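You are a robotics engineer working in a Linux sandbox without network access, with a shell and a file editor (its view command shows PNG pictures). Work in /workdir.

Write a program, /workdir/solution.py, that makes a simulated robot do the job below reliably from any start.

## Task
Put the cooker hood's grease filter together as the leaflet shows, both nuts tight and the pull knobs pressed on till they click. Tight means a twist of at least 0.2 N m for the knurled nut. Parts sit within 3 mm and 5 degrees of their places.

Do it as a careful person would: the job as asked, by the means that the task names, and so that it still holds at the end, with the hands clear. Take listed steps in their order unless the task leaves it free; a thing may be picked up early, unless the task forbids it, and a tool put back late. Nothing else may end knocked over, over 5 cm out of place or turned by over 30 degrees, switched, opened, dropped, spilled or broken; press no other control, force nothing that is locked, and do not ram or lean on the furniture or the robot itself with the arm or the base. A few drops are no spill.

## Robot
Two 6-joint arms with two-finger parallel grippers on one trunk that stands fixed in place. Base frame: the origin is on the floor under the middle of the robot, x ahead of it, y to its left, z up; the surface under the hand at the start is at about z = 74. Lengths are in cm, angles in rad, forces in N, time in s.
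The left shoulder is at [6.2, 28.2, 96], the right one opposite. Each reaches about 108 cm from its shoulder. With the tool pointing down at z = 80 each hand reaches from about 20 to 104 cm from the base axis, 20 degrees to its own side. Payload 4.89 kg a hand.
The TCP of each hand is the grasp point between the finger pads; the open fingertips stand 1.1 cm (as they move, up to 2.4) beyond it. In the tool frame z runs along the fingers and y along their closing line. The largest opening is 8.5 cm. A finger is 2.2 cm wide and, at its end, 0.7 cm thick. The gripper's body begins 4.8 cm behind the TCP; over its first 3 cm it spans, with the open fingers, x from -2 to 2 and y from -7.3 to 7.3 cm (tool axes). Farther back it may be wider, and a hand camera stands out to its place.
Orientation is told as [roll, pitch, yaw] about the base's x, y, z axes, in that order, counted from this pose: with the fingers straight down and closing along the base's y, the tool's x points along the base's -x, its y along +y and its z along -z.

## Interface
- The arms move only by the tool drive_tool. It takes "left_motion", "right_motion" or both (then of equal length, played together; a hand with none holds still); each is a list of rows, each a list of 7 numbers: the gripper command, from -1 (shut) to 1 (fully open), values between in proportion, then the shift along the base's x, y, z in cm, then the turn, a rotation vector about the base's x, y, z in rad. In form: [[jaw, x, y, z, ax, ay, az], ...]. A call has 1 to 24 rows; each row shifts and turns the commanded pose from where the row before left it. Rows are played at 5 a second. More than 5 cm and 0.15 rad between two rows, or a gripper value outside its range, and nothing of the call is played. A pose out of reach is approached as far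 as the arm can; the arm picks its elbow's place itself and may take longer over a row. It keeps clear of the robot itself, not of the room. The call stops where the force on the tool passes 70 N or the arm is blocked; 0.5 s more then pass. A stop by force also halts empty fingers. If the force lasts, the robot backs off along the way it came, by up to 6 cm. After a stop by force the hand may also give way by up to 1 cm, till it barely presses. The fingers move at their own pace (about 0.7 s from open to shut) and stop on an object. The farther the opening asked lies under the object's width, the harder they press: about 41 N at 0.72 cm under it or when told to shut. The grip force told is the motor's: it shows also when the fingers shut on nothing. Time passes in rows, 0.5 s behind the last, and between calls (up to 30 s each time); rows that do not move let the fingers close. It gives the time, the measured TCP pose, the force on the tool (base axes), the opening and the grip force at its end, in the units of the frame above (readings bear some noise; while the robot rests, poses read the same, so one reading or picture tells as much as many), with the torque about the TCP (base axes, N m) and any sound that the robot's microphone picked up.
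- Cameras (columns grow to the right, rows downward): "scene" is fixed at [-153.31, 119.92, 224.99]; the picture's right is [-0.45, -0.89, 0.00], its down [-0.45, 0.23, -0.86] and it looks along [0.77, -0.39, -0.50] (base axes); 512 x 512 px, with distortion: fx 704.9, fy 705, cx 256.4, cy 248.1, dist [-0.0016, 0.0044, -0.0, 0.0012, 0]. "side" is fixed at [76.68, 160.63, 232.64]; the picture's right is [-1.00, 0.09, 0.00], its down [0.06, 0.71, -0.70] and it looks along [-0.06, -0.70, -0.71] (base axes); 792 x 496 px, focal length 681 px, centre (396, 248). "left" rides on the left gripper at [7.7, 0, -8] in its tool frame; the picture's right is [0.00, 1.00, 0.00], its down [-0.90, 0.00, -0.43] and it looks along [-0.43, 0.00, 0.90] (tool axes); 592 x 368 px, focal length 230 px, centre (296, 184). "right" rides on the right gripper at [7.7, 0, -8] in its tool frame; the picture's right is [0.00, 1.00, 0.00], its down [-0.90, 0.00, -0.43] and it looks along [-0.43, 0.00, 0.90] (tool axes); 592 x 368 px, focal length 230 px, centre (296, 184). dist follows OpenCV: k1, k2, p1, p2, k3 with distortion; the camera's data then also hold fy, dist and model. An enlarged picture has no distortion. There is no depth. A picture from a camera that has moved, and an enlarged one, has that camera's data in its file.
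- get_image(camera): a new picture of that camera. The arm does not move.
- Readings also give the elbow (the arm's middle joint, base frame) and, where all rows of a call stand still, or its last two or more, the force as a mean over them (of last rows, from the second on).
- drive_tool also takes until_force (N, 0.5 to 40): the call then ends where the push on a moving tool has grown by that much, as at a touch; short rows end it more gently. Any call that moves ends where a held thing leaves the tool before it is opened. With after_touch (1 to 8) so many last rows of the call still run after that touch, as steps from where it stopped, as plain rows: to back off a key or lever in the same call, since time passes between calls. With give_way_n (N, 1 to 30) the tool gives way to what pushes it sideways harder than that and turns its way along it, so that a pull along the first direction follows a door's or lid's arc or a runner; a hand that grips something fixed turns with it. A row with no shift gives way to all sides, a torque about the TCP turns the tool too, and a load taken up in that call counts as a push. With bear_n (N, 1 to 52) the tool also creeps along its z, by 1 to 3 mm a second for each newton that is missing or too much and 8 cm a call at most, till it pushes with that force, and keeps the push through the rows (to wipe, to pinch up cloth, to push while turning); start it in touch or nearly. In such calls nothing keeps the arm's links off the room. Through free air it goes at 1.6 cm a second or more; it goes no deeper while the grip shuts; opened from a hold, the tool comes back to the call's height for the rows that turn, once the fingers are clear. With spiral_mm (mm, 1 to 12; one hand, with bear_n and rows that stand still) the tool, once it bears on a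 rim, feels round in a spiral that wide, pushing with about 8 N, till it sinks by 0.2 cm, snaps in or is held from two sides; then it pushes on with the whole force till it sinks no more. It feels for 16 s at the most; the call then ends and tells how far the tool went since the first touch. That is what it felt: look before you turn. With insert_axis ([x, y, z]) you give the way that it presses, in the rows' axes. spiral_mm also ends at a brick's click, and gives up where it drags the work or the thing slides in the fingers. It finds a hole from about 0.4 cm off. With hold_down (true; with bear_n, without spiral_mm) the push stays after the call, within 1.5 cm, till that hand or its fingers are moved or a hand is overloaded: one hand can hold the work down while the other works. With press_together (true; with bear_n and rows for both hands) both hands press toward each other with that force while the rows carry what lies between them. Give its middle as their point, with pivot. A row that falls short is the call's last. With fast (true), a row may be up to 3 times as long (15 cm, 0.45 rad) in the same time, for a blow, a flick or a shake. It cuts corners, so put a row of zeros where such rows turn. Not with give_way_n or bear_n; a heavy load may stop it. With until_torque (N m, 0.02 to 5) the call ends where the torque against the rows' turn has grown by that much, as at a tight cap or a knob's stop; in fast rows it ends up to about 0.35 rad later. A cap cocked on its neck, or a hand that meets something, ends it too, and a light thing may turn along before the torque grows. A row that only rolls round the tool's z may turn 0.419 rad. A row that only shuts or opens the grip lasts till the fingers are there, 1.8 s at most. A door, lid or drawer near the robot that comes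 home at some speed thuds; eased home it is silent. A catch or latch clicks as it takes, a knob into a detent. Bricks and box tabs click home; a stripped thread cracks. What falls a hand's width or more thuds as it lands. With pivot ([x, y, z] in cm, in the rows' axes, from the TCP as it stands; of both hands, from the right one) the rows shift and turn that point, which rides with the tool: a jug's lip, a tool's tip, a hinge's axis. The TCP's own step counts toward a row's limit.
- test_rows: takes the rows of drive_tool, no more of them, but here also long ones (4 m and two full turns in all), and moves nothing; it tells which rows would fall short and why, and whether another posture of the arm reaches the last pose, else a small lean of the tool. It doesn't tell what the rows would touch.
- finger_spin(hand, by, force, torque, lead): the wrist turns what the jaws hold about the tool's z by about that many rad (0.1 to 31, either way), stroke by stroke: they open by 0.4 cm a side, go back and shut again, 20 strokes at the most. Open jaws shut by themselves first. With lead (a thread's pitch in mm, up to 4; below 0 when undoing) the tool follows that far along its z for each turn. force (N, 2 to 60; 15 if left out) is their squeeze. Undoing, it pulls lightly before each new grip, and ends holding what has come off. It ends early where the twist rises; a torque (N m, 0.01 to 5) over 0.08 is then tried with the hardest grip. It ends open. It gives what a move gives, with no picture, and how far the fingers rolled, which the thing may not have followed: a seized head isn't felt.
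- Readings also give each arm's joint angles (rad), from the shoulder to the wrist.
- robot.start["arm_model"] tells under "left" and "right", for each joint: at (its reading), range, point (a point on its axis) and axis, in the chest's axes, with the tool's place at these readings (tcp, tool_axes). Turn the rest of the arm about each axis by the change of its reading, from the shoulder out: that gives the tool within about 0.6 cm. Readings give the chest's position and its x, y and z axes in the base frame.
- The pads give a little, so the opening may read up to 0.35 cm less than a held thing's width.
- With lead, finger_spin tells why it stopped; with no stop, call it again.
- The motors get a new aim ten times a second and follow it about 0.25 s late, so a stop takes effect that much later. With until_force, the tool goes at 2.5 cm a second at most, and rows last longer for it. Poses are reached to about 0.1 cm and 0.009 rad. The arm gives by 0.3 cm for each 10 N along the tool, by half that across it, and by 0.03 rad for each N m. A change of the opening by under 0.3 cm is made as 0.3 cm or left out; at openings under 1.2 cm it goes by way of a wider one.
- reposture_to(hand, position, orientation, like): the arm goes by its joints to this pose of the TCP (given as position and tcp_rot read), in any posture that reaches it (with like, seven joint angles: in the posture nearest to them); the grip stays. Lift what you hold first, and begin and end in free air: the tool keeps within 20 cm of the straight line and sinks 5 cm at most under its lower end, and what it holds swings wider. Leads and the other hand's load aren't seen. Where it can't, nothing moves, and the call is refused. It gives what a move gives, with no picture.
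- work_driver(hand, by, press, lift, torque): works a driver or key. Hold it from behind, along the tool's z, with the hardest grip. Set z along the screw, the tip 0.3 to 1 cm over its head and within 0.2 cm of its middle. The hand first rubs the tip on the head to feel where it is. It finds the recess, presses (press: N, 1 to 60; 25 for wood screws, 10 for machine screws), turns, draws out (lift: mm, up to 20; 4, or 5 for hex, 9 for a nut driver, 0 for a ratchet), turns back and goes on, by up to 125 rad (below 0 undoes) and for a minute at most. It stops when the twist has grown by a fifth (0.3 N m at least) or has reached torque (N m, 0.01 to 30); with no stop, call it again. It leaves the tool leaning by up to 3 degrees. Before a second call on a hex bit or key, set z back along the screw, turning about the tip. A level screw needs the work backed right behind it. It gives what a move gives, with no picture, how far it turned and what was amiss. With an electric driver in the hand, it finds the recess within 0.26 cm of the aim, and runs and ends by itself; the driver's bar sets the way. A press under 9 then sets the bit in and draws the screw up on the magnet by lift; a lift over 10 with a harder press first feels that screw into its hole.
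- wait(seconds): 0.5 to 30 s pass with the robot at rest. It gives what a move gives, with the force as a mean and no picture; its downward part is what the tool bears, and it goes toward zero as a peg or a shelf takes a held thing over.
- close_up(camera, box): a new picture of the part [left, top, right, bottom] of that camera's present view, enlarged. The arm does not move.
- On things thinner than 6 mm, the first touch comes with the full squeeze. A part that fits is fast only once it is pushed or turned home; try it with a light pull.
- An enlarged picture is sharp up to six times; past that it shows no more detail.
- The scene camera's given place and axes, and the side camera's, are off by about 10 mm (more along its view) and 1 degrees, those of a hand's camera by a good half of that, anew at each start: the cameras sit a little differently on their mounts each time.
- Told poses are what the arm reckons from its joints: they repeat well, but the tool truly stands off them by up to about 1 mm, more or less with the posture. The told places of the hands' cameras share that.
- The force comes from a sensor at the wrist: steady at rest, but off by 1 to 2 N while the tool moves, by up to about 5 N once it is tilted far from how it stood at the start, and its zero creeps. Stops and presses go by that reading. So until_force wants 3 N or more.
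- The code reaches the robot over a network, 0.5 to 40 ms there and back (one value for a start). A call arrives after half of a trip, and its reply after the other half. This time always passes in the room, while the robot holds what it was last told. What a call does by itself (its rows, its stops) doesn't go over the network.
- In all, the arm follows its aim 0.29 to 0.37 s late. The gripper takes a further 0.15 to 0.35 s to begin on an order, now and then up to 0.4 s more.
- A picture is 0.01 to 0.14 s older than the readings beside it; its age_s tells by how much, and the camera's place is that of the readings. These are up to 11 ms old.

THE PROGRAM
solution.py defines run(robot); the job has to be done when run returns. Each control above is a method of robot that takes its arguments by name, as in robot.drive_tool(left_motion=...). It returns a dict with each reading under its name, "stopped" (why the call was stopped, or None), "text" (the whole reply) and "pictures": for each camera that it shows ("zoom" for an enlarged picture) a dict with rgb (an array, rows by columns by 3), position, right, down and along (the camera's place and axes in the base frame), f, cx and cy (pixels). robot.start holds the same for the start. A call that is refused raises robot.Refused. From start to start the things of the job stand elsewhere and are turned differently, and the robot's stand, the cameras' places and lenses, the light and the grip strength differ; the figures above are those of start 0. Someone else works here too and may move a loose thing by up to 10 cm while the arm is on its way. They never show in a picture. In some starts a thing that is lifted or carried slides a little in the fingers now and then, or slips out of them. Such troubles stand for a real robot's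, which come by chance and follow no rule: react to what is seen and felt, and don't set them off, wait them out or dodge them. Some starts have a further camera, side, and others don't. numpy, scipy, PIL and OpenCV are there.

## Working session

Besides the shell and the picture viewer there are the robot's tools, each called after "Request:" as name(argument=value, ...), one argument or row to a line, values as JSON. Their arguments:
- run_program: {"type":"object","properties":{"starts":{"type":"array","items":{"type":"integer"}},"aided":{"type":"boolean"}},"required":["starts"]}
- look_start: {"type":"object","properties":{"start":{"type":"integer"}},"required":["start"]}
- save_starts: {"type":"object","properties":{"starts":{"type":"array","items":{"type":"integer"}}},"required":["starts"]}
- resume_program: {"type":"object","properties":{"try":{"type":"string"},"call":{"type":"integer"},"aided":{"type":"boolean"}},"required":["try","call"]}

Start 0 reads:
t: 0.0
left_position: [68.37, 29.26, 106.61]
left_tcp_rot: [0.0, 0.0, 0.0]
left_ft_force: [0.0, 0.0, 0.0]
left_moment: [0.0, 0.0, 0.0]
left_finger_gap: 8.53
left_grip_force: 0.1
left_joint angles: [-0.01, 0.321, 0.0, 1.391, 1.712, 1.571, -0.012]
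left_elbow: [19.41, 41.4, 136.3]
right_position: [54.31, -24.08, 104.52]
right_tcp_rot: [0.0, -0.002, 0.0]
right_ft_force: [0.0, 0.0, 0.0]
right_moment: [0.0, 0.0, 0.0]
right_finger_gap: 8.53
right_grip_force: 0.0
right_joint angles: [0.093, 0.042, 0.0, 1.78, 1.824, 1.571, 0.093]
right_elbow: [7.69, -41.11, 138.49]
chest position: [0.01, 0.0, 96.01]
chest axes: [[1.0, 0.0, 0.0], [0.0, 1.0, 0.0], [0.0, 0.0, 1.0]]
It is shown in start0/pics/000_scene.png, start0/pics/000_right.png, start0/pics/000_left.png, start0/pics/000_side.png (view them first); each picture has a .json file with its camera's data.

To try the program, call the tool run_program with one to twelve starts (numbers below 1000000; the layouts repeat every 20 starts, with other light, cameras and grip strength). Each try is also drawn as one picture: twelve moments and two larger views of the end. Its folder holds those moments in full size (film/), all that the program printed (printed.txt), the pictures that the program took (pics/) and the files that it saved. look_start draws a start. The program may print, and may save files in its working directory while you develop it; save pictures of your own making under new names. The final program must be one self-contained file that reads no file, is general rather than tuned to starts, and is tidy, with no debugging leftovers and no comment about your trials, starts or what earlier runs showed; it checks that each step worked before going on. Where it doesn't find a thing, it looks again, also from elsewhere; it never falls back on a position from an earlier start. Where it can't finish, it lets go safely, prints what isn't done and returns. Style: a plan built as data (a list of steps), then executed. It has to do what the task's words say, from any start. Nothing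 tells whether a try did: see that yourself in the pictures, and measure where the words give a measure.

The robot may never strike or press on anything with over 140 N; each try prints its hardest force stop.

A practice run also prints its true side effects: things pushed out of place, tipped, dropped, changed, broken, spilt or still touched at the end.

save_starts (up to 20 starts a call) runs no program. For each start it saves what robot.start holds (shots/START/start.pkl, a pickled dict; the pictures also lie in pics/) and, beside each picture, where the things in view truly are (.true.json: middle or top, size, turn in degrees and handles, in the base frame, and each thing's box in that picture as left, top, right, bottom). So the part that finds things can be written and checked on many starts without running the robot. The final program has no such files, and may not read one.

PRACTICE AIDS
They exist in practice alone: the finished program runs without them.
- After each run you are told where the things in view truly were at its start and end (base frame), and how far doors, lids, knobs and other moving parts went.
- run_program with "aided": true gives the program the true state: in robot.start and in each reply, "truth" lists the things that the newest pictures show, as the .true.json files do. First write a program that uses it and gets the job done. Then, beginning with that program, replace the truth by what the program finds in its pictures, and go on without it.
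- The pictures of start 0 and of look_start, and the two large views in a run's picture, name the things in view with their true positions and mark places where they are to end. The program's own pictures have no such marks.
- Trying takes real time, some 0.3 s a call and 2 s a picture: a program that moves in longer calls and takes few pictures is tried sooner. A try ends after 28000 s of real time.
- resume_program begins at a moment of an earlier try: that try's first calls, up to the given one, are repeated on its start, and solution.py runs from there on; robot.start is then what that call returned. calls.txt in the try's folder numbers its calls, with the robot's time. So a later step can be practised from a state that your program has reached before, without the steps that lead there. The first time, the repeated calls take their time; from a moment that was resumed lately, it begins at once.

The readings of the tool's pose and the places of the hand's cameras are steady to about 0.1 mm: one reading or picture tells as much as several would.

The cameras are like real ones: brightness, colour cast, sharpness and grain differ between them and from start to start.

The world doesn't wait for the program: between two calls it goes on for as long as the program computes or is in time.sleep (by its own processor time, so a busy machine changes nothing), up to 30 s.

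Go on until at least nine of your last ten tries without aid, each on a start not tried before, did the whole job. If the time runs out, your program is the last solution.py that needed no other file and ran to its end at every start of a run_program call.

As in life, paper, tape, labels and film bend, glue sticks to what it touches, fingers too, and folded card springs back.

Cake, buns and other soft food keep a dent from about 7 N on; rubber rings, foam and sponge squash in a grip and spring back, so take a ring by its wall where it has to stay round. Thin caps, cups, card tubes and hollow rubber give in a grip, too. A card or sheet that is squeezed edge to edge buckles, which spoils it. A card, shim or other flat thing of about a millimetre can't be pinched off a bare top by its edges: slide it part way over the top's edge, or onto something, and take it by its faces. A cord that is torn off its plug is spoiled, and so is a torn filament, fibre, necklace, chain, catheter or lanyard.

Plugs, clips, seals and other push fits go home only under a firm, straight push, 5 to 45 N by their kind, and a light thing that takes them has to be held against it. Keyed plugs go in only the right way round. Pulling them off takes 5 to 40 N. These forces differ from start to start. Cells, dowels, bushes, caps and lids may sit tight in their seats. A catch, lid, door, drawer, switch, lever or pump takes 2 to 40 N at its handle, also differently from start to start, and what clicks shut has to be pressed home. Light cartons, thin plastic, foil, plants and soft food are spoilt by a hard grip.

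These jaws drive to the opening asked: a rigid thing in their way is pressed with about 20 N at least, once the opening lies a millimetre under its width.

```bash
cd /workdir; ls -laR . | head -50; cat start0/pics/*.json; nproc; free -g; python3 -V
```

```text
.:
total 16
drwxr-xr-x  4 agent agent 4096 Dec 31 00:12 .
drwxr-xr-x 22 root  root  4096 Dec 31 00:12 ..
drwxr-xr-x  2 agent agent 4096 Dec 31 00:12 pics
drwxr-xr-x  3 agent agent 4096 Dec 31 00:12 start0

./pics:
total 8
drwxr-xr-x 2 agent agent 4096 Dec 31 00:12 .
drwxr-xr-x 4 agent agent 4096 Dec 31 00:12 ..

./start0:
total 12
drwxr-xr-x 3 agent agent 4096 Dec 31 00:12 .
drwxr-xr-x 4 agent agent 4096 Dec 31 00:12 ..
drwxr-xr-x 2 agent agent 4096 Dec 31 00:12 pics

./start0/pics:
total 1604
drwxr-xr-x 2 agent agent   4096 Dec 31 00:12 .
drwxr-xr-x 3 agent agent   4096 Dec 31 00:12 ..
-rw-r--r-- 1 agent agent    194 Jan  1  1970 000_left.json
-rw-r--r-- 1 agent agent 351533 Jan  1  1970 000_left.png
-rw-r--r-- 1 agent agent    192 Jan  1  1970 000_right.json
-rw-r--r-- 1 agent agent 252836 Jan  1  1970 000_right.png
-rw-r--r-- 1 agent agent    273 Jan  1  1970 000_scene.json
-rw-r--r-- 1 agent agent 404293 Jan  1  1970 000_scene.png
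-rw-r--r-- 1 agent agent    197 Jan  1  1970 000_side.json
-rw-r--r-- 1 agent agent 605848 Jan  1  1970 000_side.png
{"position": [60.68, 29.3, 114.61], "right": [0.0015, 1.0, -0.0022], "down": [0.9026, -0.0003, 0.4305], "along": [0.4305, -0.0027, -0.9026], "f": 229.9, "cx": 296.0, "cy": 184.0, "age_s": 0.033}{"position": [46.6, -24.06, 112.59], "right": [0.0007, 1.0, -0.0016], "down": [0.9024, 0.0001, 0.431], "along": [0.431, -0.0017, -0.9024], "f": 229.9, "cx": 296.0, "cy": 184.0, "age_s": 0.021}{"position": [-153.31, 119.92, 224.99], "right": [-0.4544, -0.8908, 0.0], "down": [-0.4469, 0.228, -0.865], "along": [0.7706, -0.393, -0.5017], "f": 704.9, "cx": 256.4, "cy": 248.1, "fy": 705.0, "dist": [-0.0016, 0.0044, -0.0, 0.0012, 0], "model": "radial", "age_s": 0.097}{"position": [76.68, 160.63, 232.64], "right": [-0.9963, 0.0864, 0.0], "down": [0.0615, 0.7084, -0.7031], "along": [-0.0608, -0.7005, -0.7111], "f": 681.4, "cx": 396.0, "cy": 248.0, "age_s": 0.079}2
               total        used        free      shared  buff/cache   available
Mem:               3           0           3           0           0           3
Swap:              0           0           0
Python 3.13.15
```

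View /workdir/start0/pics/000_scene.png

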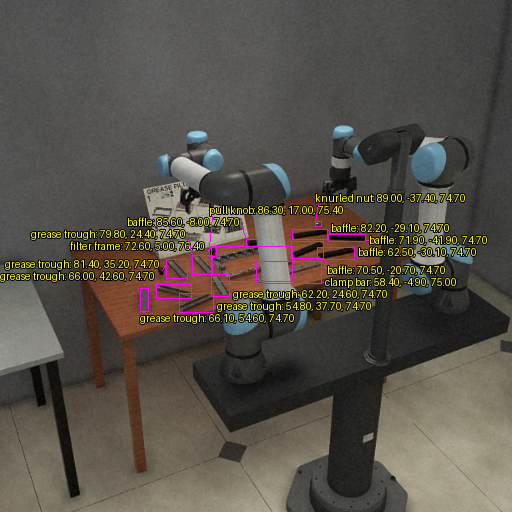

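View /workdir/start0/pics/000_right.png

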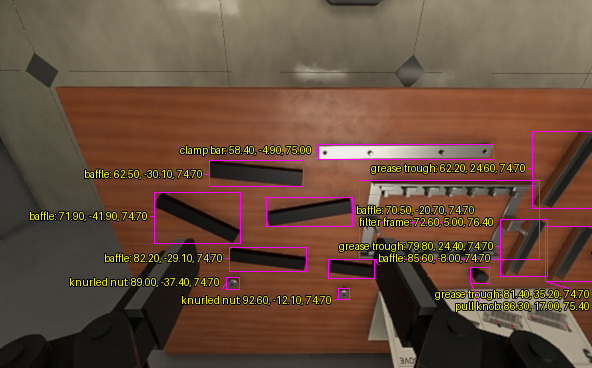

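View /workdir/start0/pics/000_left.png

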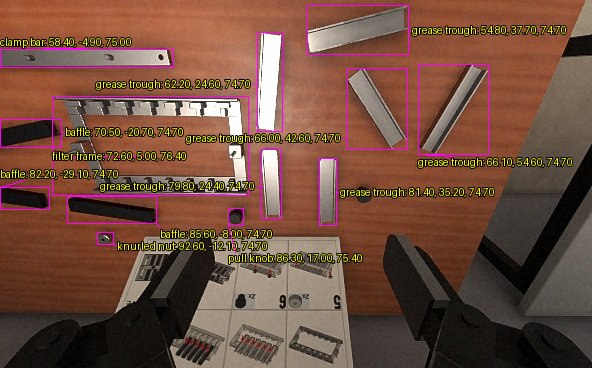

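View /workdir/start0/pics/000_side.png

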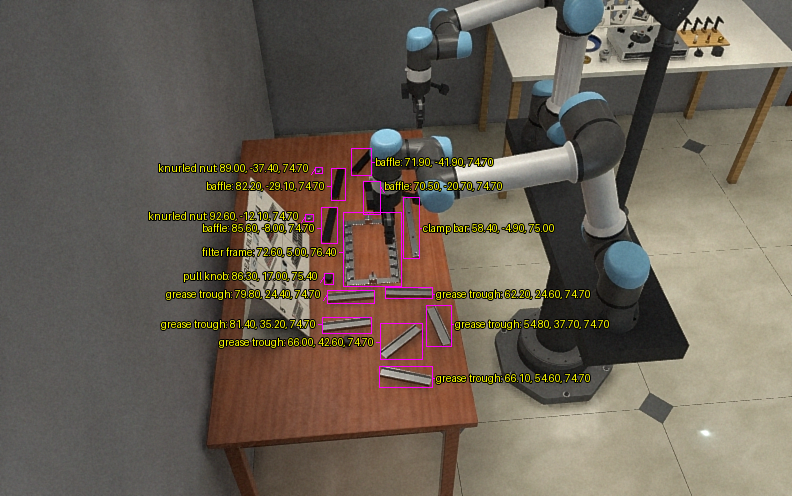

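Request:
save_starts(
  starts=[0,1,2,3,4,5,6,7,8,9,10,11,12,13,14,15,16,17,18,19],
)

```text
shots/0: start.pkl, pics/000_scene.true.json, pics/000_right.true.json, pics/000_left.true.json, pics/000_side.true.json
shots/1: start.pkl, pics/000_scene.true.json, pics/000_right.true.json, pics/000_left.true.json, pics/000_side.true.json
shots/2: start.pkl, pics/000_scene.true.json, pics/000_right.true.json, pics/000_left.true.json
shots/3: start.pkl, pics/000_scene.true.json, pics/000_right.true.json, pics/000_left.true.json
shots/4: start.pkl, pics/000_scene.true.json, pics/000_right.true.json, pics/000_left.true.json, pics/000_side.true.json
shots/5: start.pkl, pics/000_scene.true.json, pics/000_right.true.json, pics/000_left.true.json, pics/000_side.true.json
shots/6: start.pkl, pics/000_scene.true.json, pics/000_right.true.json, pics/000_left.true.json, pics/000_side.true.json
shots/7: start.pkl, pics/000_scene.true.json, pics/000_right.true.json, pics/000_left.true.json, pics/000_side.true.json
shots/8: start.pkl, pics/000_scene.true.json, pics/000_right.true.json, pics/000_left.true.json, pics/000_side.true.json
shots/9: start.pkl, pics/000_scene.true.json, pics/000_right.true.json, pics/000_left.true.json, pics/000_side.true.json
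shots/10: start.pkl, pics/000_scene.true.json, pics/000_right.true.json, pics/000_left.true.json, pics/000_side.true.json
shots/11: start.pkl, pics/000_scene.true.json, pics/000_right.true.json, pics/000_left.true.json
shots/12: start.pkl, pics/000_scene.true.json, pics/000_right.true.json, pics/000_left.true.json, pics/000_side.true.json
shots/13: start.pkl, pics/000_scene.true.json, pics/000_right.true.json, pics/000_left.true.json, pics/000_side.true.json
shots/14: start.pkl, pics/000_scene.true.json, pics/000_right.true.json, pics/000_left.true.json, pics/000_side.true.json
shots/15: start.pkl, pics/000_scene.true.json, pics/000_right.true.json, pics/000_left.true.json
shots/16: start.pkl, pics/000_scene.true.json, pics/000_right.true.json, pics/000_left.true.json
shots/17: start.pkl, pics/000_scene.true.json, pics/000_right.true.json, pics/000_left.true.json, pics/000_side.true.json
shots/18: start.pkl, pics/000_scene.true.json, pics/000_right.true.json, pics/000_left.true.json
shots/19: start.pkl, pics/000_scene.true.json, pics/000_right.true.json, pics/000_left.true.json, pics/000_side.true.json
```

```bash
cd /workdir; ls shots/0 shots/0/pics; cat shots/0/pics/000_left.true.json; echo; python3 -c "
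import pickle
d=pickle.load(open('shots/0/start.pkl','rb'))
for k,v in d.items():
    if k=='pictures':
        for c,p in v.items(): print(c,{a:(b.shape if hasattr(b,'shape') and b.ndim==3 else b) for a,b in p.items()})
    else: print(k,v)
"; pip list 2>/dev/null
```

```text
shots/0:
pics
start.pkl

shots/0/pics:
000_left.json
000_left.png
000_left.true.json
000_right.json
000_right.png
000_right.true.json
000_scene.json
000_scene.png
000_scene.true.json
000_side.json
000_side.png
000_side.true.json
{"time_s": 0.0, "things": [{"name": "filter frame", "centre": [72.6, 5.0, 76.4], "size": [29.2, 17.0, 4.9], "yaw": -90.0, "tilt": 0, "foot_top_z": [74.0, 78.9], "box": [52, 96, 248, 195]}, {"name": "grease trough", "centre": [62.2, 24.6, 74.7], "size": [2.8, 14.0, 1.4], "yaw": -97.0, "tilt": 0, "foot_top_z": [74.0, 75.4], "box": [257, 32, 282, 131]}, {"name": "grease trough", "centre": [54.8, 37.7, 74.7], "size": [2.8, 14.0, 1.4], "yaw": 12.0, "tilt": 0, "foot_top_z": [74.0, 75.4], "box": [307, 5, 408, 54]}, {"name": "grease trough", "centre": [66.0, 42.6, 74.7], "size": [2.8, 14.0, 1.4], "yaw": 129.0, "tilt": 0, "foot_top_z": [74.0, 75.4], "box": [347, 68, 407, 149]}, {"name": "grease trough", "centre": [79.8, 24.4, 74.7], "size": [2.8, 14.0, 1.4], "yaw": -89.0, "tilt": 0, "foot_top_z": [74.0, 75.4], "box": [261, 149, 281, 218]}, {"name": "grease trough", "centre": [81.4, 35.2, 74.7], "size": [2.8, 14.0, 1.4], "yaw": -87.0, "tilt": 0, "foot_top_z": [74.0, 75.4], "box": [319, 158, 336, 225]}, {"name": "grease trough", "centre": [66.1, 54.6, 74.7], "size": [2.8, 14.0, 1.4], "yaw": -109.0, "tilt": 0, "foot_top_z": [74.0, 75.4], "box": [418, 64, 488, 154]}, {"name": "baffle", "centre": [70.5, -20.7, 74.7], "size": [2.8, 16.0, 1.4], "yaw": -169.0, "tilt": 0, "foot_top_z": [74.0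, 75.4], "box": [0, 119, 61, 147]}, {"name": "baffle", "centre": [71.9, -41.9, 74.7], "size": [2.8, 16.0, 1.4], "yaw": -32.0, "tilt": 0, "foot_top_z": [74.0, 75.4]}, {"name": "baffle", "centre": [62.5, -30.1, 74.7], "size": [2.8, 16.0, 1.4], "yaw": 174.0, "tilt": 0, "foot_top_z": [74.0, 75.4]}, {"name": "baffle", "centre": [85.6, -8.0, 74.7], "size": [2.8, 16.0, 1.4], "yaw": 170.0, "tilt": 0, "foot_top_z": [74.0, 75.4], "box": [67, 196, 156, 223]}, {"name": "baffle", "centre": [82.2, -29.1, 74.7], "size": [2.8, 16.0, 1.4], "yaw": -10.0, "tilt": 0, "foot_top_z": [74.0, 75.4], "box": [0, 187, 49, 209]}, {"name": "clamp bar", "centre": [58.4, -4.9, 75.0], "size": [29.2, 2.2, 2.0], "yaw": -89.0, "tilt": 0, "foot_top_z": [74.0, 76.0], "box": [0, 49, 173, 67]}, {"name": "knurled nut", "centre": [92.6, -12.1, 74.7], "size": [2.6, 2.6, 1.4], "yaw": 148.0, "tilt": 0, "foot_top_z": [74.0, 75.4], "box": [97, 232, 113, 244]}, {"name": "pull knob", "centre": [86.3, 17.0, 75.4], "size": [2.8, 2.8, 2.8], "yaw": -85.0, "tilt": 0, "foot_top_z": [74.0, 76.8], "box": [228, 208, 243, 225]}, {"name": "knurled nut", "centre": [89.0, -37.4, 74.7], "size": [2.6, 2.6, 1.4], "yaw": -46.0, "tilt": 0, "foot_top_z": [74.0, 75.4]}]}
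stopped None
text t: 0.0
left_position: [68.37, 29.26, 106.61]
left_tcp_rot: [0.0, 0.0, 0.0]
left_ft_force: [0.0, 0.0, 0.0]
left_moment: [0.0, 0.0, 0.0]
left_finger_gap: 8.53
left_grip_force: 0.1
left_joint angles: [-0.01, 0.321, 0.0, 1.391, 1.712, 1.571, -0.012]
left_elbow: [19.41, 41.4, 136.3]
right_position: [54.31, -24.08, 104.52]
right_tcp_rot: [0.0, -0.002, 0.0]
right_ft_force: [0.0, 0.0, 0.0]
right_moment: [0.0, 0.0, 0.0]
right_finger_gap: 8.53
right_grip_force: 0.0
right_joint angles: [0.093, 0.042, 0.0, 1.78, 1.824, 1.571, 0.093]
right_elbow: [7.69, -41.11, 138.49]
chest position: [0.01, 0.0, 96.01]
chest axes: [[1.0, 0.0, 0.0], [0.0, 1.0, 0.0], [0.0, 0.0, 1.0]]
t 0.0
left_position [68.37, 29.26, 106.61]
left_tcp_rot [0.0, 0.0, 0.0]
left_ft_force [0.0, 0.0, 0.0]
left_moment [0.0, 0.0, 0.0]
left_finger_gap 8.53
left_grip_force 0.1
left_joint angles [-0.01, 0.321, 0.0, 1.391, 1.712, 1.571, -0.012]
left_elbow [19.41, 41.4, 136.3]
right_position [54.31, -24.08, 104.52]
right_tcp_rot [0.0, -0.002, 0.0]
right_ft_force [0.0, 0.0, 0.0]
right_moment [0.0, 0.0, 0.0]
right_finger_gap 8.53
right_grip_force 0.0
right_joint angles [0.093, 0.042, 0.0, 1.78, 1.824, 1.571, 0.093]
right_elbow [7.69, -41.11, 138.49]
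chest position [0.01, 0.0, 96.01]
chest axes [[1.0, 0.0, 0.0], [0.0, 1.0, 0.0], [0.0, 0.0, 1.0]]
scene {'position': array([-153.31,  119.92,  224.99]), 'right': array([-0.4544, -0.8908,  0.    ]), 'down': array([-0.4469,  0.228 , -0.865 ]), 'along': array([ 0.7706, -0.393 , -0.5017]), 'f': 704.9, 'cx': 256.4, 'cy': 248.1, 'fy': 705.0, 'dist': array([-0.0016,  0.0044, -0.    ,  0.0012,  0.    ]), 'model': 'radial', 'age_s': 0.097, 'rgb': (512, 512, 3)}
right {'position': array([ 46.6 , -24.06, 112.59]), 'right': array([ 7.0e-04,  1.0e+00, -1.6e-03]), 'down': array([9.024e-01, 1.000e-04, 4.310e-01]), 'along': array([ 0.431 , -0.0017, -0.9024]), 'f': 229.9, 'cx': 296.0, 'cy': 184.0, 'age_s': 0.021, 'rgb': (368, 592, 3)}
left {'position': array([ 60.68,  29.3 , 114.61]), 'right': array([ 0.0015,  1.    , -0.0022]), 'down': array([ 9.026e-01, -3.000e-04,  4.305e-01]), 'along': array([ 0.4305, -0.0027, -0.9026]), 'f': 229.9, 'cx': 296.0, 'cy': 184.0, 'age_s': 0.033, 'rgb': (368, 592, 3)}
side {'position': array([ 76.68, 160.63, 232.64]), 'right': array([-0.9963,  0.0864,  0.    ]), 'down': array([ 0.0615,  0.7084, -0.7031]), 'along': array([-0.0608, -0.7005, -0.7111]), 'f': 681.4, 'cx': 396.0, 'cy': 248.0, 'age_s': 0.079, 'rgb': (496, 792, 3)}
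arm_model {'left': {'at': [-0.01117, 0.32097, 0.0, 1.39085, 1.71217, 1.57027, -0.01169], 'range': [[-2.96706, 2.96706], [-1.65806, 1.95477], [0.0, 0.0], [0.03491, 2.86234], [-1.15192, 4.76475], [-2.96706, 2.96706], [-3.05433, 3.05433]], 'point': [[6.0, 42.0, 0.0], [6.15, 28.2, 0.0], [6.15, 28.2, 0.0], [19.42, 41.45, 40.33], [58.22, 41.88, 34.82], [58.37, 29.18, 34.82], [68.37, 29.29, 24.83]], 'axis': [[0.0, 0.0, -1.0], [-0.0111, 0.9999, 0.0], [0.0, 0.0, 0.0], [-0.0111, 0.9999, 0.0], [0.0111, -0.9999, 0.0], [0.9999, 0.0111, 0.0005], [-0.0005, 0.0004, 1.0]], 'slides': [False, False, False, False, False, False, False], 'tcp': [68.38, 29.28, 10.62], 'tool_axes': [[-1.0, 0.0006, -0.0005], [0.0006, 1.0, -0.0004], [0.0005, -0.0004, -1.0]]}, 'right': {'at': [0.09233, 0.04189, 0.0, 1.78041, 1.82335, 1.57115, 0.09233], 'range': [[-2.96706, 2.96706], [-1.65806, 1.95477], [0.0, 0.0], [0.03491, 2.86234], [-1.15192, 4.76475], [-2.96706, 2.96706], [-3.05433, 3.05433]], 'point': [[6.0, -42.0, 0.0], [4.73, -28.26, 0.0], [4.73, -28.26, 0.0], [7.71, -41.14, 42.46], [45.51, -37.64, 32.71], [44.34, -24.99, 32.71], [54.31, -24.07, 22.71]], 'axis': [[0.0, 0.0, 1.0], [-0.0923, 0.9957, 0.0], [0.0, 0.0, 0.0], [-0.0923, 0.9957, 0.0], [0.0923, -0.9957, 0.0], [-0.9957, -0.0923, -0.0009], [0.001, -0.0003, -1.0]], 'slides': [False, False, False, False, False, False, False], 'tcp': [54.32, -24.08, 8.51], 'tool_axes': [[-1.0, 0.0, -0.001], [0.0, 1.0, -0.0003], [0.001, -0.0003, -1.0]]}}
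```

```bash
cd /workdir; python3 -c "
import numpy, scipy, PIL, cv2
print(numpy.__version__, scipy.__version__, PIL.__version__, cv2.__version__)
"
mkdir -p tmp; python3 - <<'E'
import cv2, numpy as np, json, glob
for part,(a,b) in enumerate([(0,5),(5,10),(10,15),(15,20)]):
    rows=[]
    for s in range(a,b):
        r=cv2.imread(f'shots/{s}/pics/000_right.png'); l=cv2.imread(f'shots/{s}/pics/000_left.png')
        im=np.hstack([r,l]); cv2.putText(im,str(s),(5,20),0,0.7,(0,255,255),2)
        rows.append(im)
    cv2.imwrite(f'tmp/ov{part}.png',np.vstack(rows))
for s in range(20):
    th={}
    for f in glob.glob(f'shots/{s}/pics/*.true.json'):
        for t in json.load(open(f))['things']:
            th[(t['name'],tuple(t['centre']))]=t
    print('start',s)
    for k in sorted(th):
        t=th[k]; print('   ',t['name'],t['centre'],t['size'],t['yaw'],t['tilt'],{a:b for a,b in t.items() if a not in ('name','centre','size','yaw','tilt','box','foot_top_z')} or '')
    if s==3: break
E
cat > solution.py <<'E'
def run(robot):
    r = robot.close_up(camera="left", box=[100,225,380,368])
    print(r["text"])
    print({k:v for k,v in r["pictures"]["zoom"].items() if k!="rgb"}, r["pictures"]["zoom"]["rgb"].shape)
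    print(r.keys())
    rows=[[1,2,-3,0,0,-0.05,0]]*8
    r = robot.drive_tool(left_motion=rows)
    print(r["text"]); print(r.keys(), r["pictures"].keys() if "pictures" in r else None)
    r = robot.get_image(camera="left")
    r = robot.close_up(camera="left", box=[146,60,446,300])
    print({k:v for k,v in r["pictures"]["zoom"].items() if k!="rgb"}, r["pictures"]["zoom"]["rgb"].shape)
E
```

```text
2.3.5 1.16.1 12.3.0 4.12.0
start 0
    baffle [62.5, -30.1, 74.7] [2.8, 16.0, 1.4] 174.0 0 
    baffle [70.5, -20.7, 74.7] [2.8, 16.0, 1.4] -169.0 0 
    baffle [71.9, -41.9, 74.7] [2.8, 16.0, 1.4] -32.0 0 
    baffle [82.2, -29.1, 74.7] [2.8, 16.0, 1.4] -10.0 0 
    baffle [85.6, -8.0, 74.7] [2.8, 16.0, 1.4] 170.0 0 
    clamp bar [58.4, -4.9, 75.0] [29.2, 2.2, 2.0] -89.0 0 
    filter frame [72.6, 5.0, 76.4] [29.2, 17.0, 4.9] -90.0 0 
    grease trough [54.8, 37.7, 74.7] [2.8, 14.0, 1.4] 12.0 0 
    grease trough [62.2, 24.6, 74.7] [2.8, 14.0, 1.4] -97.0 0 
    grease trough [66.0, 42.6, 74.7] [2.8, 14.0, 1.4] 129.0 0 
    grease trough [66.1, 54.6, 74.7] [2.8, 14.0, 1.4] -109.0 0 
    grease trough [79.8, 24.4, 74.7] [2.8, 14.0, 1.4] -89.0 0 
    grease trough [81.4, 35.2, 74.7] [2.8, 14.0, 1.4] -87.0 0 
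    knurled nut [89.0, -37.4, 74.7] [2.6, 2.6, 1.4] -46.0 0 
    knurled nut [92.6, -12.1, 74.7] [2.6, 2.6, 1.4] 148.0 0 
    pull knob [86.3, 17.0, 75.4] [2.8, 2.8, 2.8] -85.0 0 
start 1
    baffle [46.9, -14.0, 74.7] [2.8, 16.0, 1.4] 3.0 0 
    baffle [49.7, -41.9, 74.7] [2.8, 16.0, 1.4] 7.0 0 
    baffle [56.2, -27.8, 74.7] [2.8, 16.0, 1.4] -92.0 0 
    baffle [71.1, -20.8, 74.7] [2.8, 16.0, 1.4] -96.0 0 
    baffle [73.2, -34.1, 74.7] [2.8, 16.0, 1.4] 130.0 0 
    clamp bar [54.3, 1.9, 75.0] [29.2, 2.2, 2.0] -91.0 0 
    filter frame [67.1, 0.1, 76.4] [29.2, 17.0, 4.9] -93.0 0 
    grease trough [51.4, 20.7, 74.7] [2.8, 14.0, 1.4] 80.0 0 
    grease trough [51.7, 38.3, 74.7] [2.8, 14.0, 1.4] 86.0 0 
    grease trough [65.1, 27.2, 74.7] [2.8, 14.0, 1.4] -90.0 0 
    grease trough [68.2, 40.5, 74.7] [2.8, 14.0, 1.4] 158.0 0 
    grease trough [70.1, 54.1, 74.7] [2.8, 14.0, 1.4] -69.0 0 
    grease trough [70.6, 20.6, 74.7] [2.8, 14.0, 1.4] -87.0 0 
    knurled nut [54.0, -20.3, 74.7] [2.6, 2.6, 1.4] -30.0 0 
    knurled nut [62.5, -34.0, 74.7] [2.6, 2.6, 1.4] -80.0 0 
    pull knob [80.5, 33.4, 75.4] [2.8, 2.8, 2.8] -17.0 0 
start 2
    baffle [62.9, -13.4, 74.7] [2.8, 16.0, 1.4] -85.0 0 
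    baffle [63.8, -31.6, 74.7] [2.8, 16.0, 1.4] -60.0 0 
    baffle [68.5, -21.4, 74.7] [2.8, 16.0, 1.4] -82.0 0 
    baffle [82.9, -21.4, 74.7] [2.8, 16.0, 1.4] -179.0 0 
    baffle [90.0, -11.0, 74.7] [2.8, 16.0, 1.4] 176.0 0 
    clamp bar [53.6, 6.1, 75.0] [29.2, 2.2, 2.0] 97.0 0 
    filter frame [69.3, 6.6, 76.4] [29.2, 17.0, 4.9] -83.0 0 
    grease trough [58.3, 41.3, 74.7] [2.8, 14.0, 1.4] -122.0 0 
    grease trough [61.0, 32.5, 74.7] [2.8, 14.0, 1.4] -90.0 0 
    grease trough [61.7, 26.8, 74.7] [2.8, 14.0, 1.4] -92.0 0 
    grease trough [75.8, 39.1, 74.7] [2.8, 14.0, 1.4] -137.0 0 
    grease trough [77.8, 25.7, 74.7] [2.8, 14.0, 1.4] -94.0 0 
    grease trough [80.3, 52.6, 74.7] [2.8, 14.0, 1.4] 115.0 0 
    knurled nut [78.4, -32.6, 74.7] [2.6, 2.6, 1.4] 93.0 0 
    knurled nut [89.0, -25.3, 74.7] [2.6, 2.6, 1.4] 153.0 0 
    pull knob [86.2, 16.0, 75.4] [2.8, 2.8, 2.8] 83.0 0 
start 3
    baffle [54.6, -35.2, 74.7] [2.8, 16.0, 1.4] -20.0 0 
    baffle [61.6, -21.3, 74.7] [2.8, 16.0, 1.4] 96.0 0 
    baffle [69.2, -28.6, 74.7] [2.8, 16.0, 1.4] -85.0 0 
    baffle [72.8, -39.6, 74.7] [2.8, 16.0, 1.4] -133.0 0 
    baffle [88.3, -40.0, 74.7] [2.8, 16.0, 1.4] -173.0 0 
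    clamp bar [48.8, -2.3, 75.0] [29.2, 2.2, 2.0] -93.0 0 
    filter frame [69.4, -1.7, 76.4] [29.2, 17.0, 4.9] -90.0 0 
    grease trough [52.9, 18.7, 74.7] [2.8, 14.0, 1.4] -83.0 0 
    grease trough [55.3, 25.0, 74.7] [2.8, 14.0, 1.4] 81.0 0 
    grease trough [57.1, 36.8, 74.7] [2.8, 14.0, 1.4] -179.0 0 
    grease trough [70.1, 19.0, 74.7] [2.8, 14.0, 1.4] -85.0 0 
    grease trough [74.0, 29.4, 74.7] [2.8, 14.0, 1.4] 43.0 0 
    grease trough [95.7, 28.0, 74.7] [2.8, 14.0, 1.4] 172.0 0 
    knurled nut [62.5, -38.8, 74.7] [2.6, 2.6, 1.4] 175.0 0 
    knurled nut [81.9, -8.4, 74.7] [2.6, 2.6, 1.4] 134.0 0 
    pull knob [75.2, 46.2, 75.4] [2.8, 2.8, 2.8] 79.0 0 
```

Request:
run_program(
  starts=[0],
  aided=true,
)

```text
start 0: the program ran to its end; ended at 3 s after 4 calls; force stops 0; side effects: none; picture: runs/002_start0/film.png
truly, at the start (base frame, cm): filter frame middle [72.6, 5.0, 76.4], turned -90.0 degrees; grease trough middle [62.2, 24.6, 74.7], turned -97.0 degrees; grease trough middle [54.8, 37.7, 74.7], turned 12.0 degrees; grease trough middle [66.0, 42.6, 74.7], turned 129.0 degrees; grease trough middle [79.8, 24.4, 74.7], turned -89.0 degrees; grease trough middle [81.4, 35.2, 74.7], turned -87.0 degrees; grease trough middle [66.1, 54.6, 74.7], turned -109.0 degrees; baffle middle [70.5, -20.7, 74.7], turned -169.0 degrees; baffle middle [71.9, -41.9, 74.7], turned -32.0 degrees; baffle middle [62.5, -30.1, 74.7], turned 174.0 degrees; baffle middle [85.6, -8.0, 74.7], turned 170.0 degrees; baffle middle [82.2, -29.1, 74.7], turned -10.0 degrees; clamp bar middle [58.4, -4.9, 75.0], turned -89.0 degrees; knurled nut middle [92.6, -12.1, 74.7], turned 148.0 degrees; pull knob middle [86.3, 17.0, 75.4], turned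 -85.0 degrees; knurled nut middle [89.0, -37.4, 74.7], turned -46.0 degrees
truly, at the end (base frame, cm): filter frame middle [72.6, 5.0, 76.4], turned -90.0 degrees; grease trough middle [62.2, 24.6, 74.7], turned -97.0 degrees; grease trough middle [54.8, 37.7, 74.7], turned 12.0 degrees; grease trough middle [66.0, 42.6, 74.7], turned 129.0 degrees; grease trough middle [79.8, 24.4, 74.7], turned -89.0 degrees; grease trough middle [81.4, 35.2, 74.7], turned -87.0 degrees; grease trough middle [66.1, 54.6, 74.7], turned -109.0 degrees; baffle middle [70.5, -20.7, 74.7], turned -169.0 degrees; baffle middle [71.9, -41.9, 74.7], turned -32.0 degrees; baffle middle [62.5, -30.1, 74.7], turned 174.0 degrees; baffle middle [85.6, -8.0, 74.7], turned 170.0 degrees; baffle middle [82.2, -29.1, 74.7], turned -10.0 degrees; clamp bar middle [58.4, -4.9, 75.0], turned -89.0 degrees; knurled nut middle [92.6, -12.1, 74.7], turned 148.0 degrees; pull knob middle [86.3, 17.0, 75.4], turned -85.0 degrees; knurled nut middle [89.0, -37.4, 74.7], turned -46.0 degrees
2.11 times; it has an f, cx and cy of its own
{'position': array([ 60.69,  29.3 , 114.62]), 'right': array([ 0.0016,  1.    , -0.0026]), 'down': array([ 9.024e-01, -3.000e-04,  4.309e-01]), 'along': array([ 0.4309, -0.003 , -0.9024]), 'f': 486.0, 'cx': 414.4, 'cy': -21.0, 'age_s': 0.036} (368, 592, 3)
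dict_keys(['stopped', 'text', '2.11 times; it has an f, cx and cy of its own', 'truth', 'pictures'])
t: 2.5
left_position: [84.36, 5.21, 106.63]
left_tcp_rot: [0.002, -0.396, -0.005]
left_ft_force: [-0.7, -1.9, -1.4]
left_moment: [0.22, -0.15, 0.11]
left_finger_gap: 8.53
left_grip_force: 0.1
left_joint angles: [0.318, 0.738, 0.0, 0.887, 2.004, 1.691, 0.29]
left_elbow: [33.0, 32.38, 127.38]
right_position: [54.32, -24.1, 104.51]
right_tcp_rot: [0.0, -0.002, 0.0]
right_ft_force: [-0.1, 0.4, 0.3]
right_moment: [-0.06, -0.02, 0.0]
right_finger_gap: 8.53
right_grip_force: 0.1
right_joint angles: [0.093, 0.042, 0.0, 1.78, 1.824, 1.571, 0.093]
right_elbow: [7.69, -41.11, 138.49]
left joints allow a turn about the tool's z of: [3.316, -2.618]
chest position: [0.02, 0.0, 96.01]
chest axes: [[1.0, -0.0001, -0.0001], [0.0001, 1.0, 0.0], [0.0001, 0.0, 1.0]]
dict_keys(['stopped', 'text', 't', 'left_position', 'left_tcp_rot', 'left_ft_force', 'left_moment', 'left_finger_gap', 'left_grip_force', 'left_joint angles', 'left_elbow', 'right_position', 'right_tcp_rot', 'right_ft_force', 'right_moment', 'right_finger_gap', 'right_grip_force', 'right_joint angles', 'right_elbow', "left joints allow a turn about the tool's z of", 'chest position', 'chest axes', 'truth', 'pictures']) dict_keys([])
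{'position': array([ 74.17,   5.25, 111.04]), 'right': array([ 5.3e-03,  1.0e+00, -5.0e-04]), 'down': array([ 0.667 , -0.0032,  0.745 ]), 'along': array([ 0.745 , -0.0043, -0.667 ]), 'f': 352.5, 'cx': 296.0, 'cy': 190.1, 'age_s': 0.04} (368, 592, 3)
```

```bash
cd /workdir; ls -R runs/002_start0; cat runs/002_start0/calls.txt
```

```text
runs/002_start0:
calls.txt
film
film.png
pics
printed.txt
solution.py

runs/002_start0/film:
00_0s.png
01_0s.png
02_0s.png
03_0s.png
04_0s.png
05_0s.png
06_3s.png
07_3s.png
08_3s.png
09_3s.png
10_3s.png
11_3s.png

runs/002_start0/pics:
000_left.json
000_left.png
000_right.json
000_right.png
000_scene.json
000_scene.png
000_side.json
000_side.png
001_zoom.json
001_zoom.png
003_left.json
003_left.png
004_zoom.json
004_zoom.png
1 0.1 s close_up
2 2.5 s drive_tool
3 2.5 s get_image
4 2.6 s close_up
```

View /workdir/runs/002_start0/film.png

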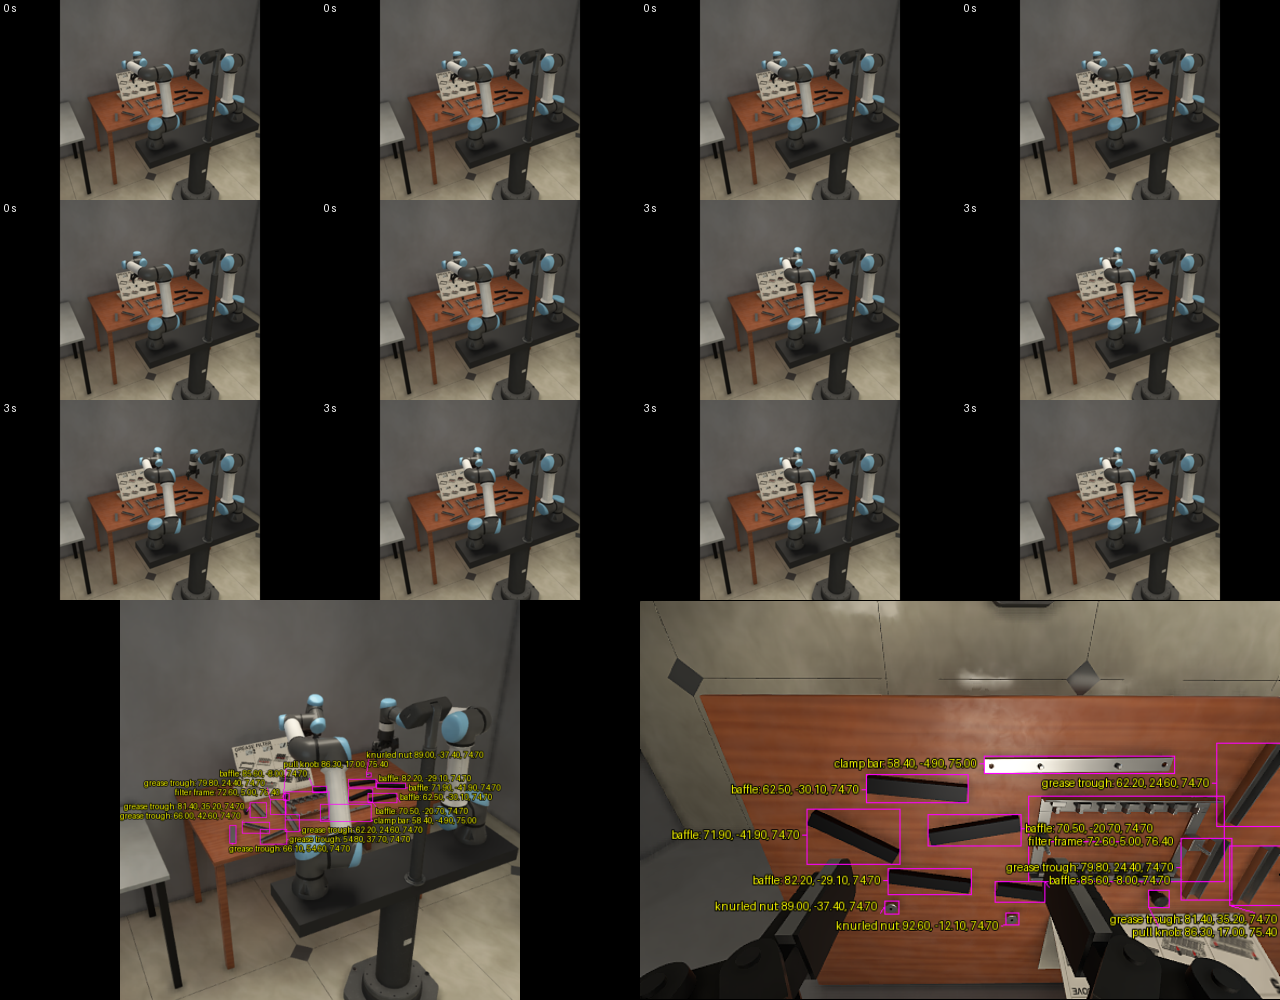

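View /workdir/tmp/ov0.png

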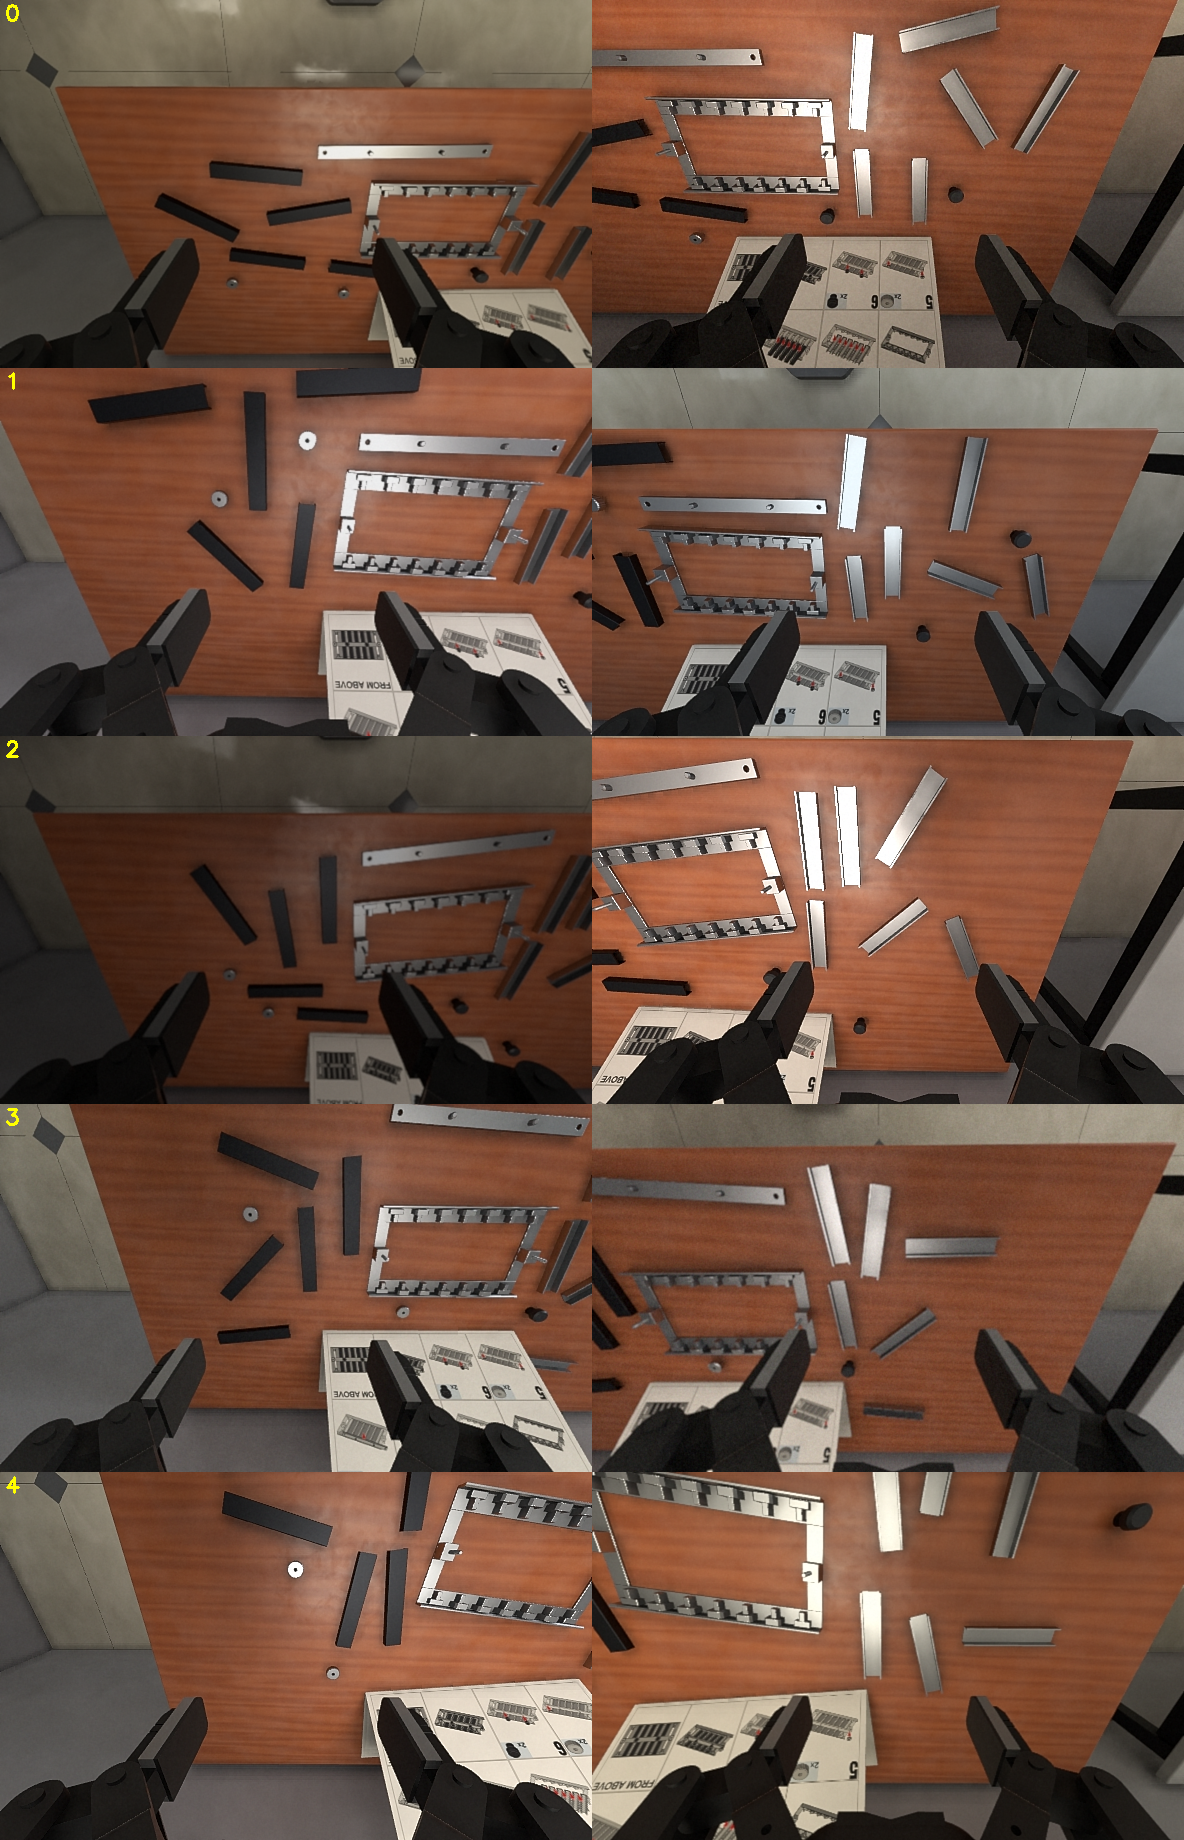

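```bash
cd /workdir; python3 - <<'E'
import cv2, numpy as np
a=cv2.imread('runs/002_start0/pics/003_left.png'); b=cv2.imread('runs/002_start0/pics/004_zoom.png')
cv2.imwrite('tmp/a.png',cv2.resize(np.vstack([a[::-1,::-1],b[::-1,::-1]]),None,fx=1.6,fy=1.6,interpolation=cv2.INTER_CUBIC))
E
```

```text
(no output)
```

View /workdir/tmp/a.png

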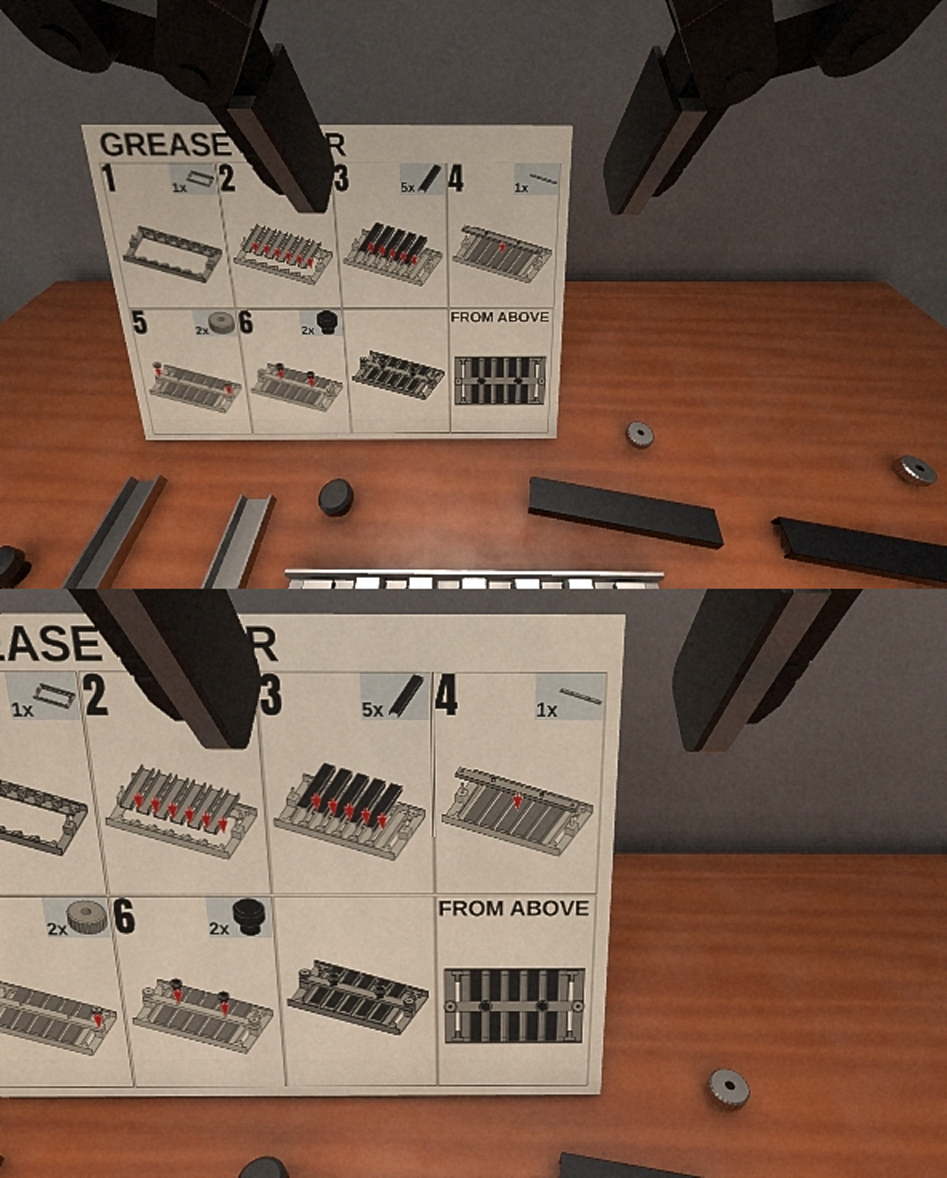

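```bash
cd /workdir; cat > solution.py <<'E'
import numpy as np, cv2
from scipy.spatial.transform import Rotation as Rot
def move(robot, st, hand, p, rpy, jaw=1):
    p0=np.array(st[hand+"_position"]); R0=Rot.from_euler("xyz",st[hand+"_tcp_rot"])
    R1=Rot.from_euler("xyz",rpy); rv=(R1*R0.inv()).as_rotvec(); d=np.array(p)-p0
    n=int(max(np.linalg.norm(d)/4,np.linalg.norm(rv)/0.14))+1
    rows=[[jaw,*(d/n),*(rv/n)]]*n
    for i in range(0,n,24):
        st=robot.drive_tool(**{hand+"_motion":[list(map(float,r)) for r in rows[i:i+24]]})
    print(st["stopped"], st[hand+"_position"], st[hand+"_tcp_rot"])
    return st
def proj(c,P):
    d=np.array(P)-c["position"]; z=d@c["along"]
    return np.array([c["cx"]+c["f"]*(d@c["right"])/z, c["cy"]+c["f"]*(d@c["down"])/z])
def zoom(robot,c,P,k,hand="left"):
    u,v=proj(c,P); w,h=296/k,184/k
    u=min(max(u,w),592-w); v=min(max(v,h),368-h)
    return robot.close_up(camera=hand, box=[int(u-w),int(v-h),int(u+w),int(v+h)])
def run(robot):
    st=robot.start
    st=move(robot,st,"left",[90,12,104],[0,-0.6,0])
    r=robot.get_image(camera="left")
    for x in (150,250,350):
        for y in (110,170,230):
            pass
    for box in ([190,60,340,153],[300,60,450,153],[190,140,340,233],[300,140,450,233],[190,220,340,313],[300,220,450,313]):
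        robot.close_up(camera="left", box=box)
    st=move(robot,st,"left",[72.6,5,90],[0,0.43,0])
    c=robot.get_image(camera="left")["pictures"]["left"]
    for P in ([65,-5,75],[65,5,75],[65,15,75],[80,-5,75],[80,5,75],[80,15,75],[72.6,-8,76],[72.6,18,76]):
        zoom(robot,c,P,3)
    st=move(robot,st,"left",[80,5,86],[0,-0.4,0])
    c=robot.get_image(camera="left")["pictures"]["left"]
    for P in ([80,-5,75],[80,5,75],[80,15,75],[86.3,17,75.4],[92.6,-12.1,74.7]):
        zoom(robot,c,P,4)
E
```

```text
(no output)
```

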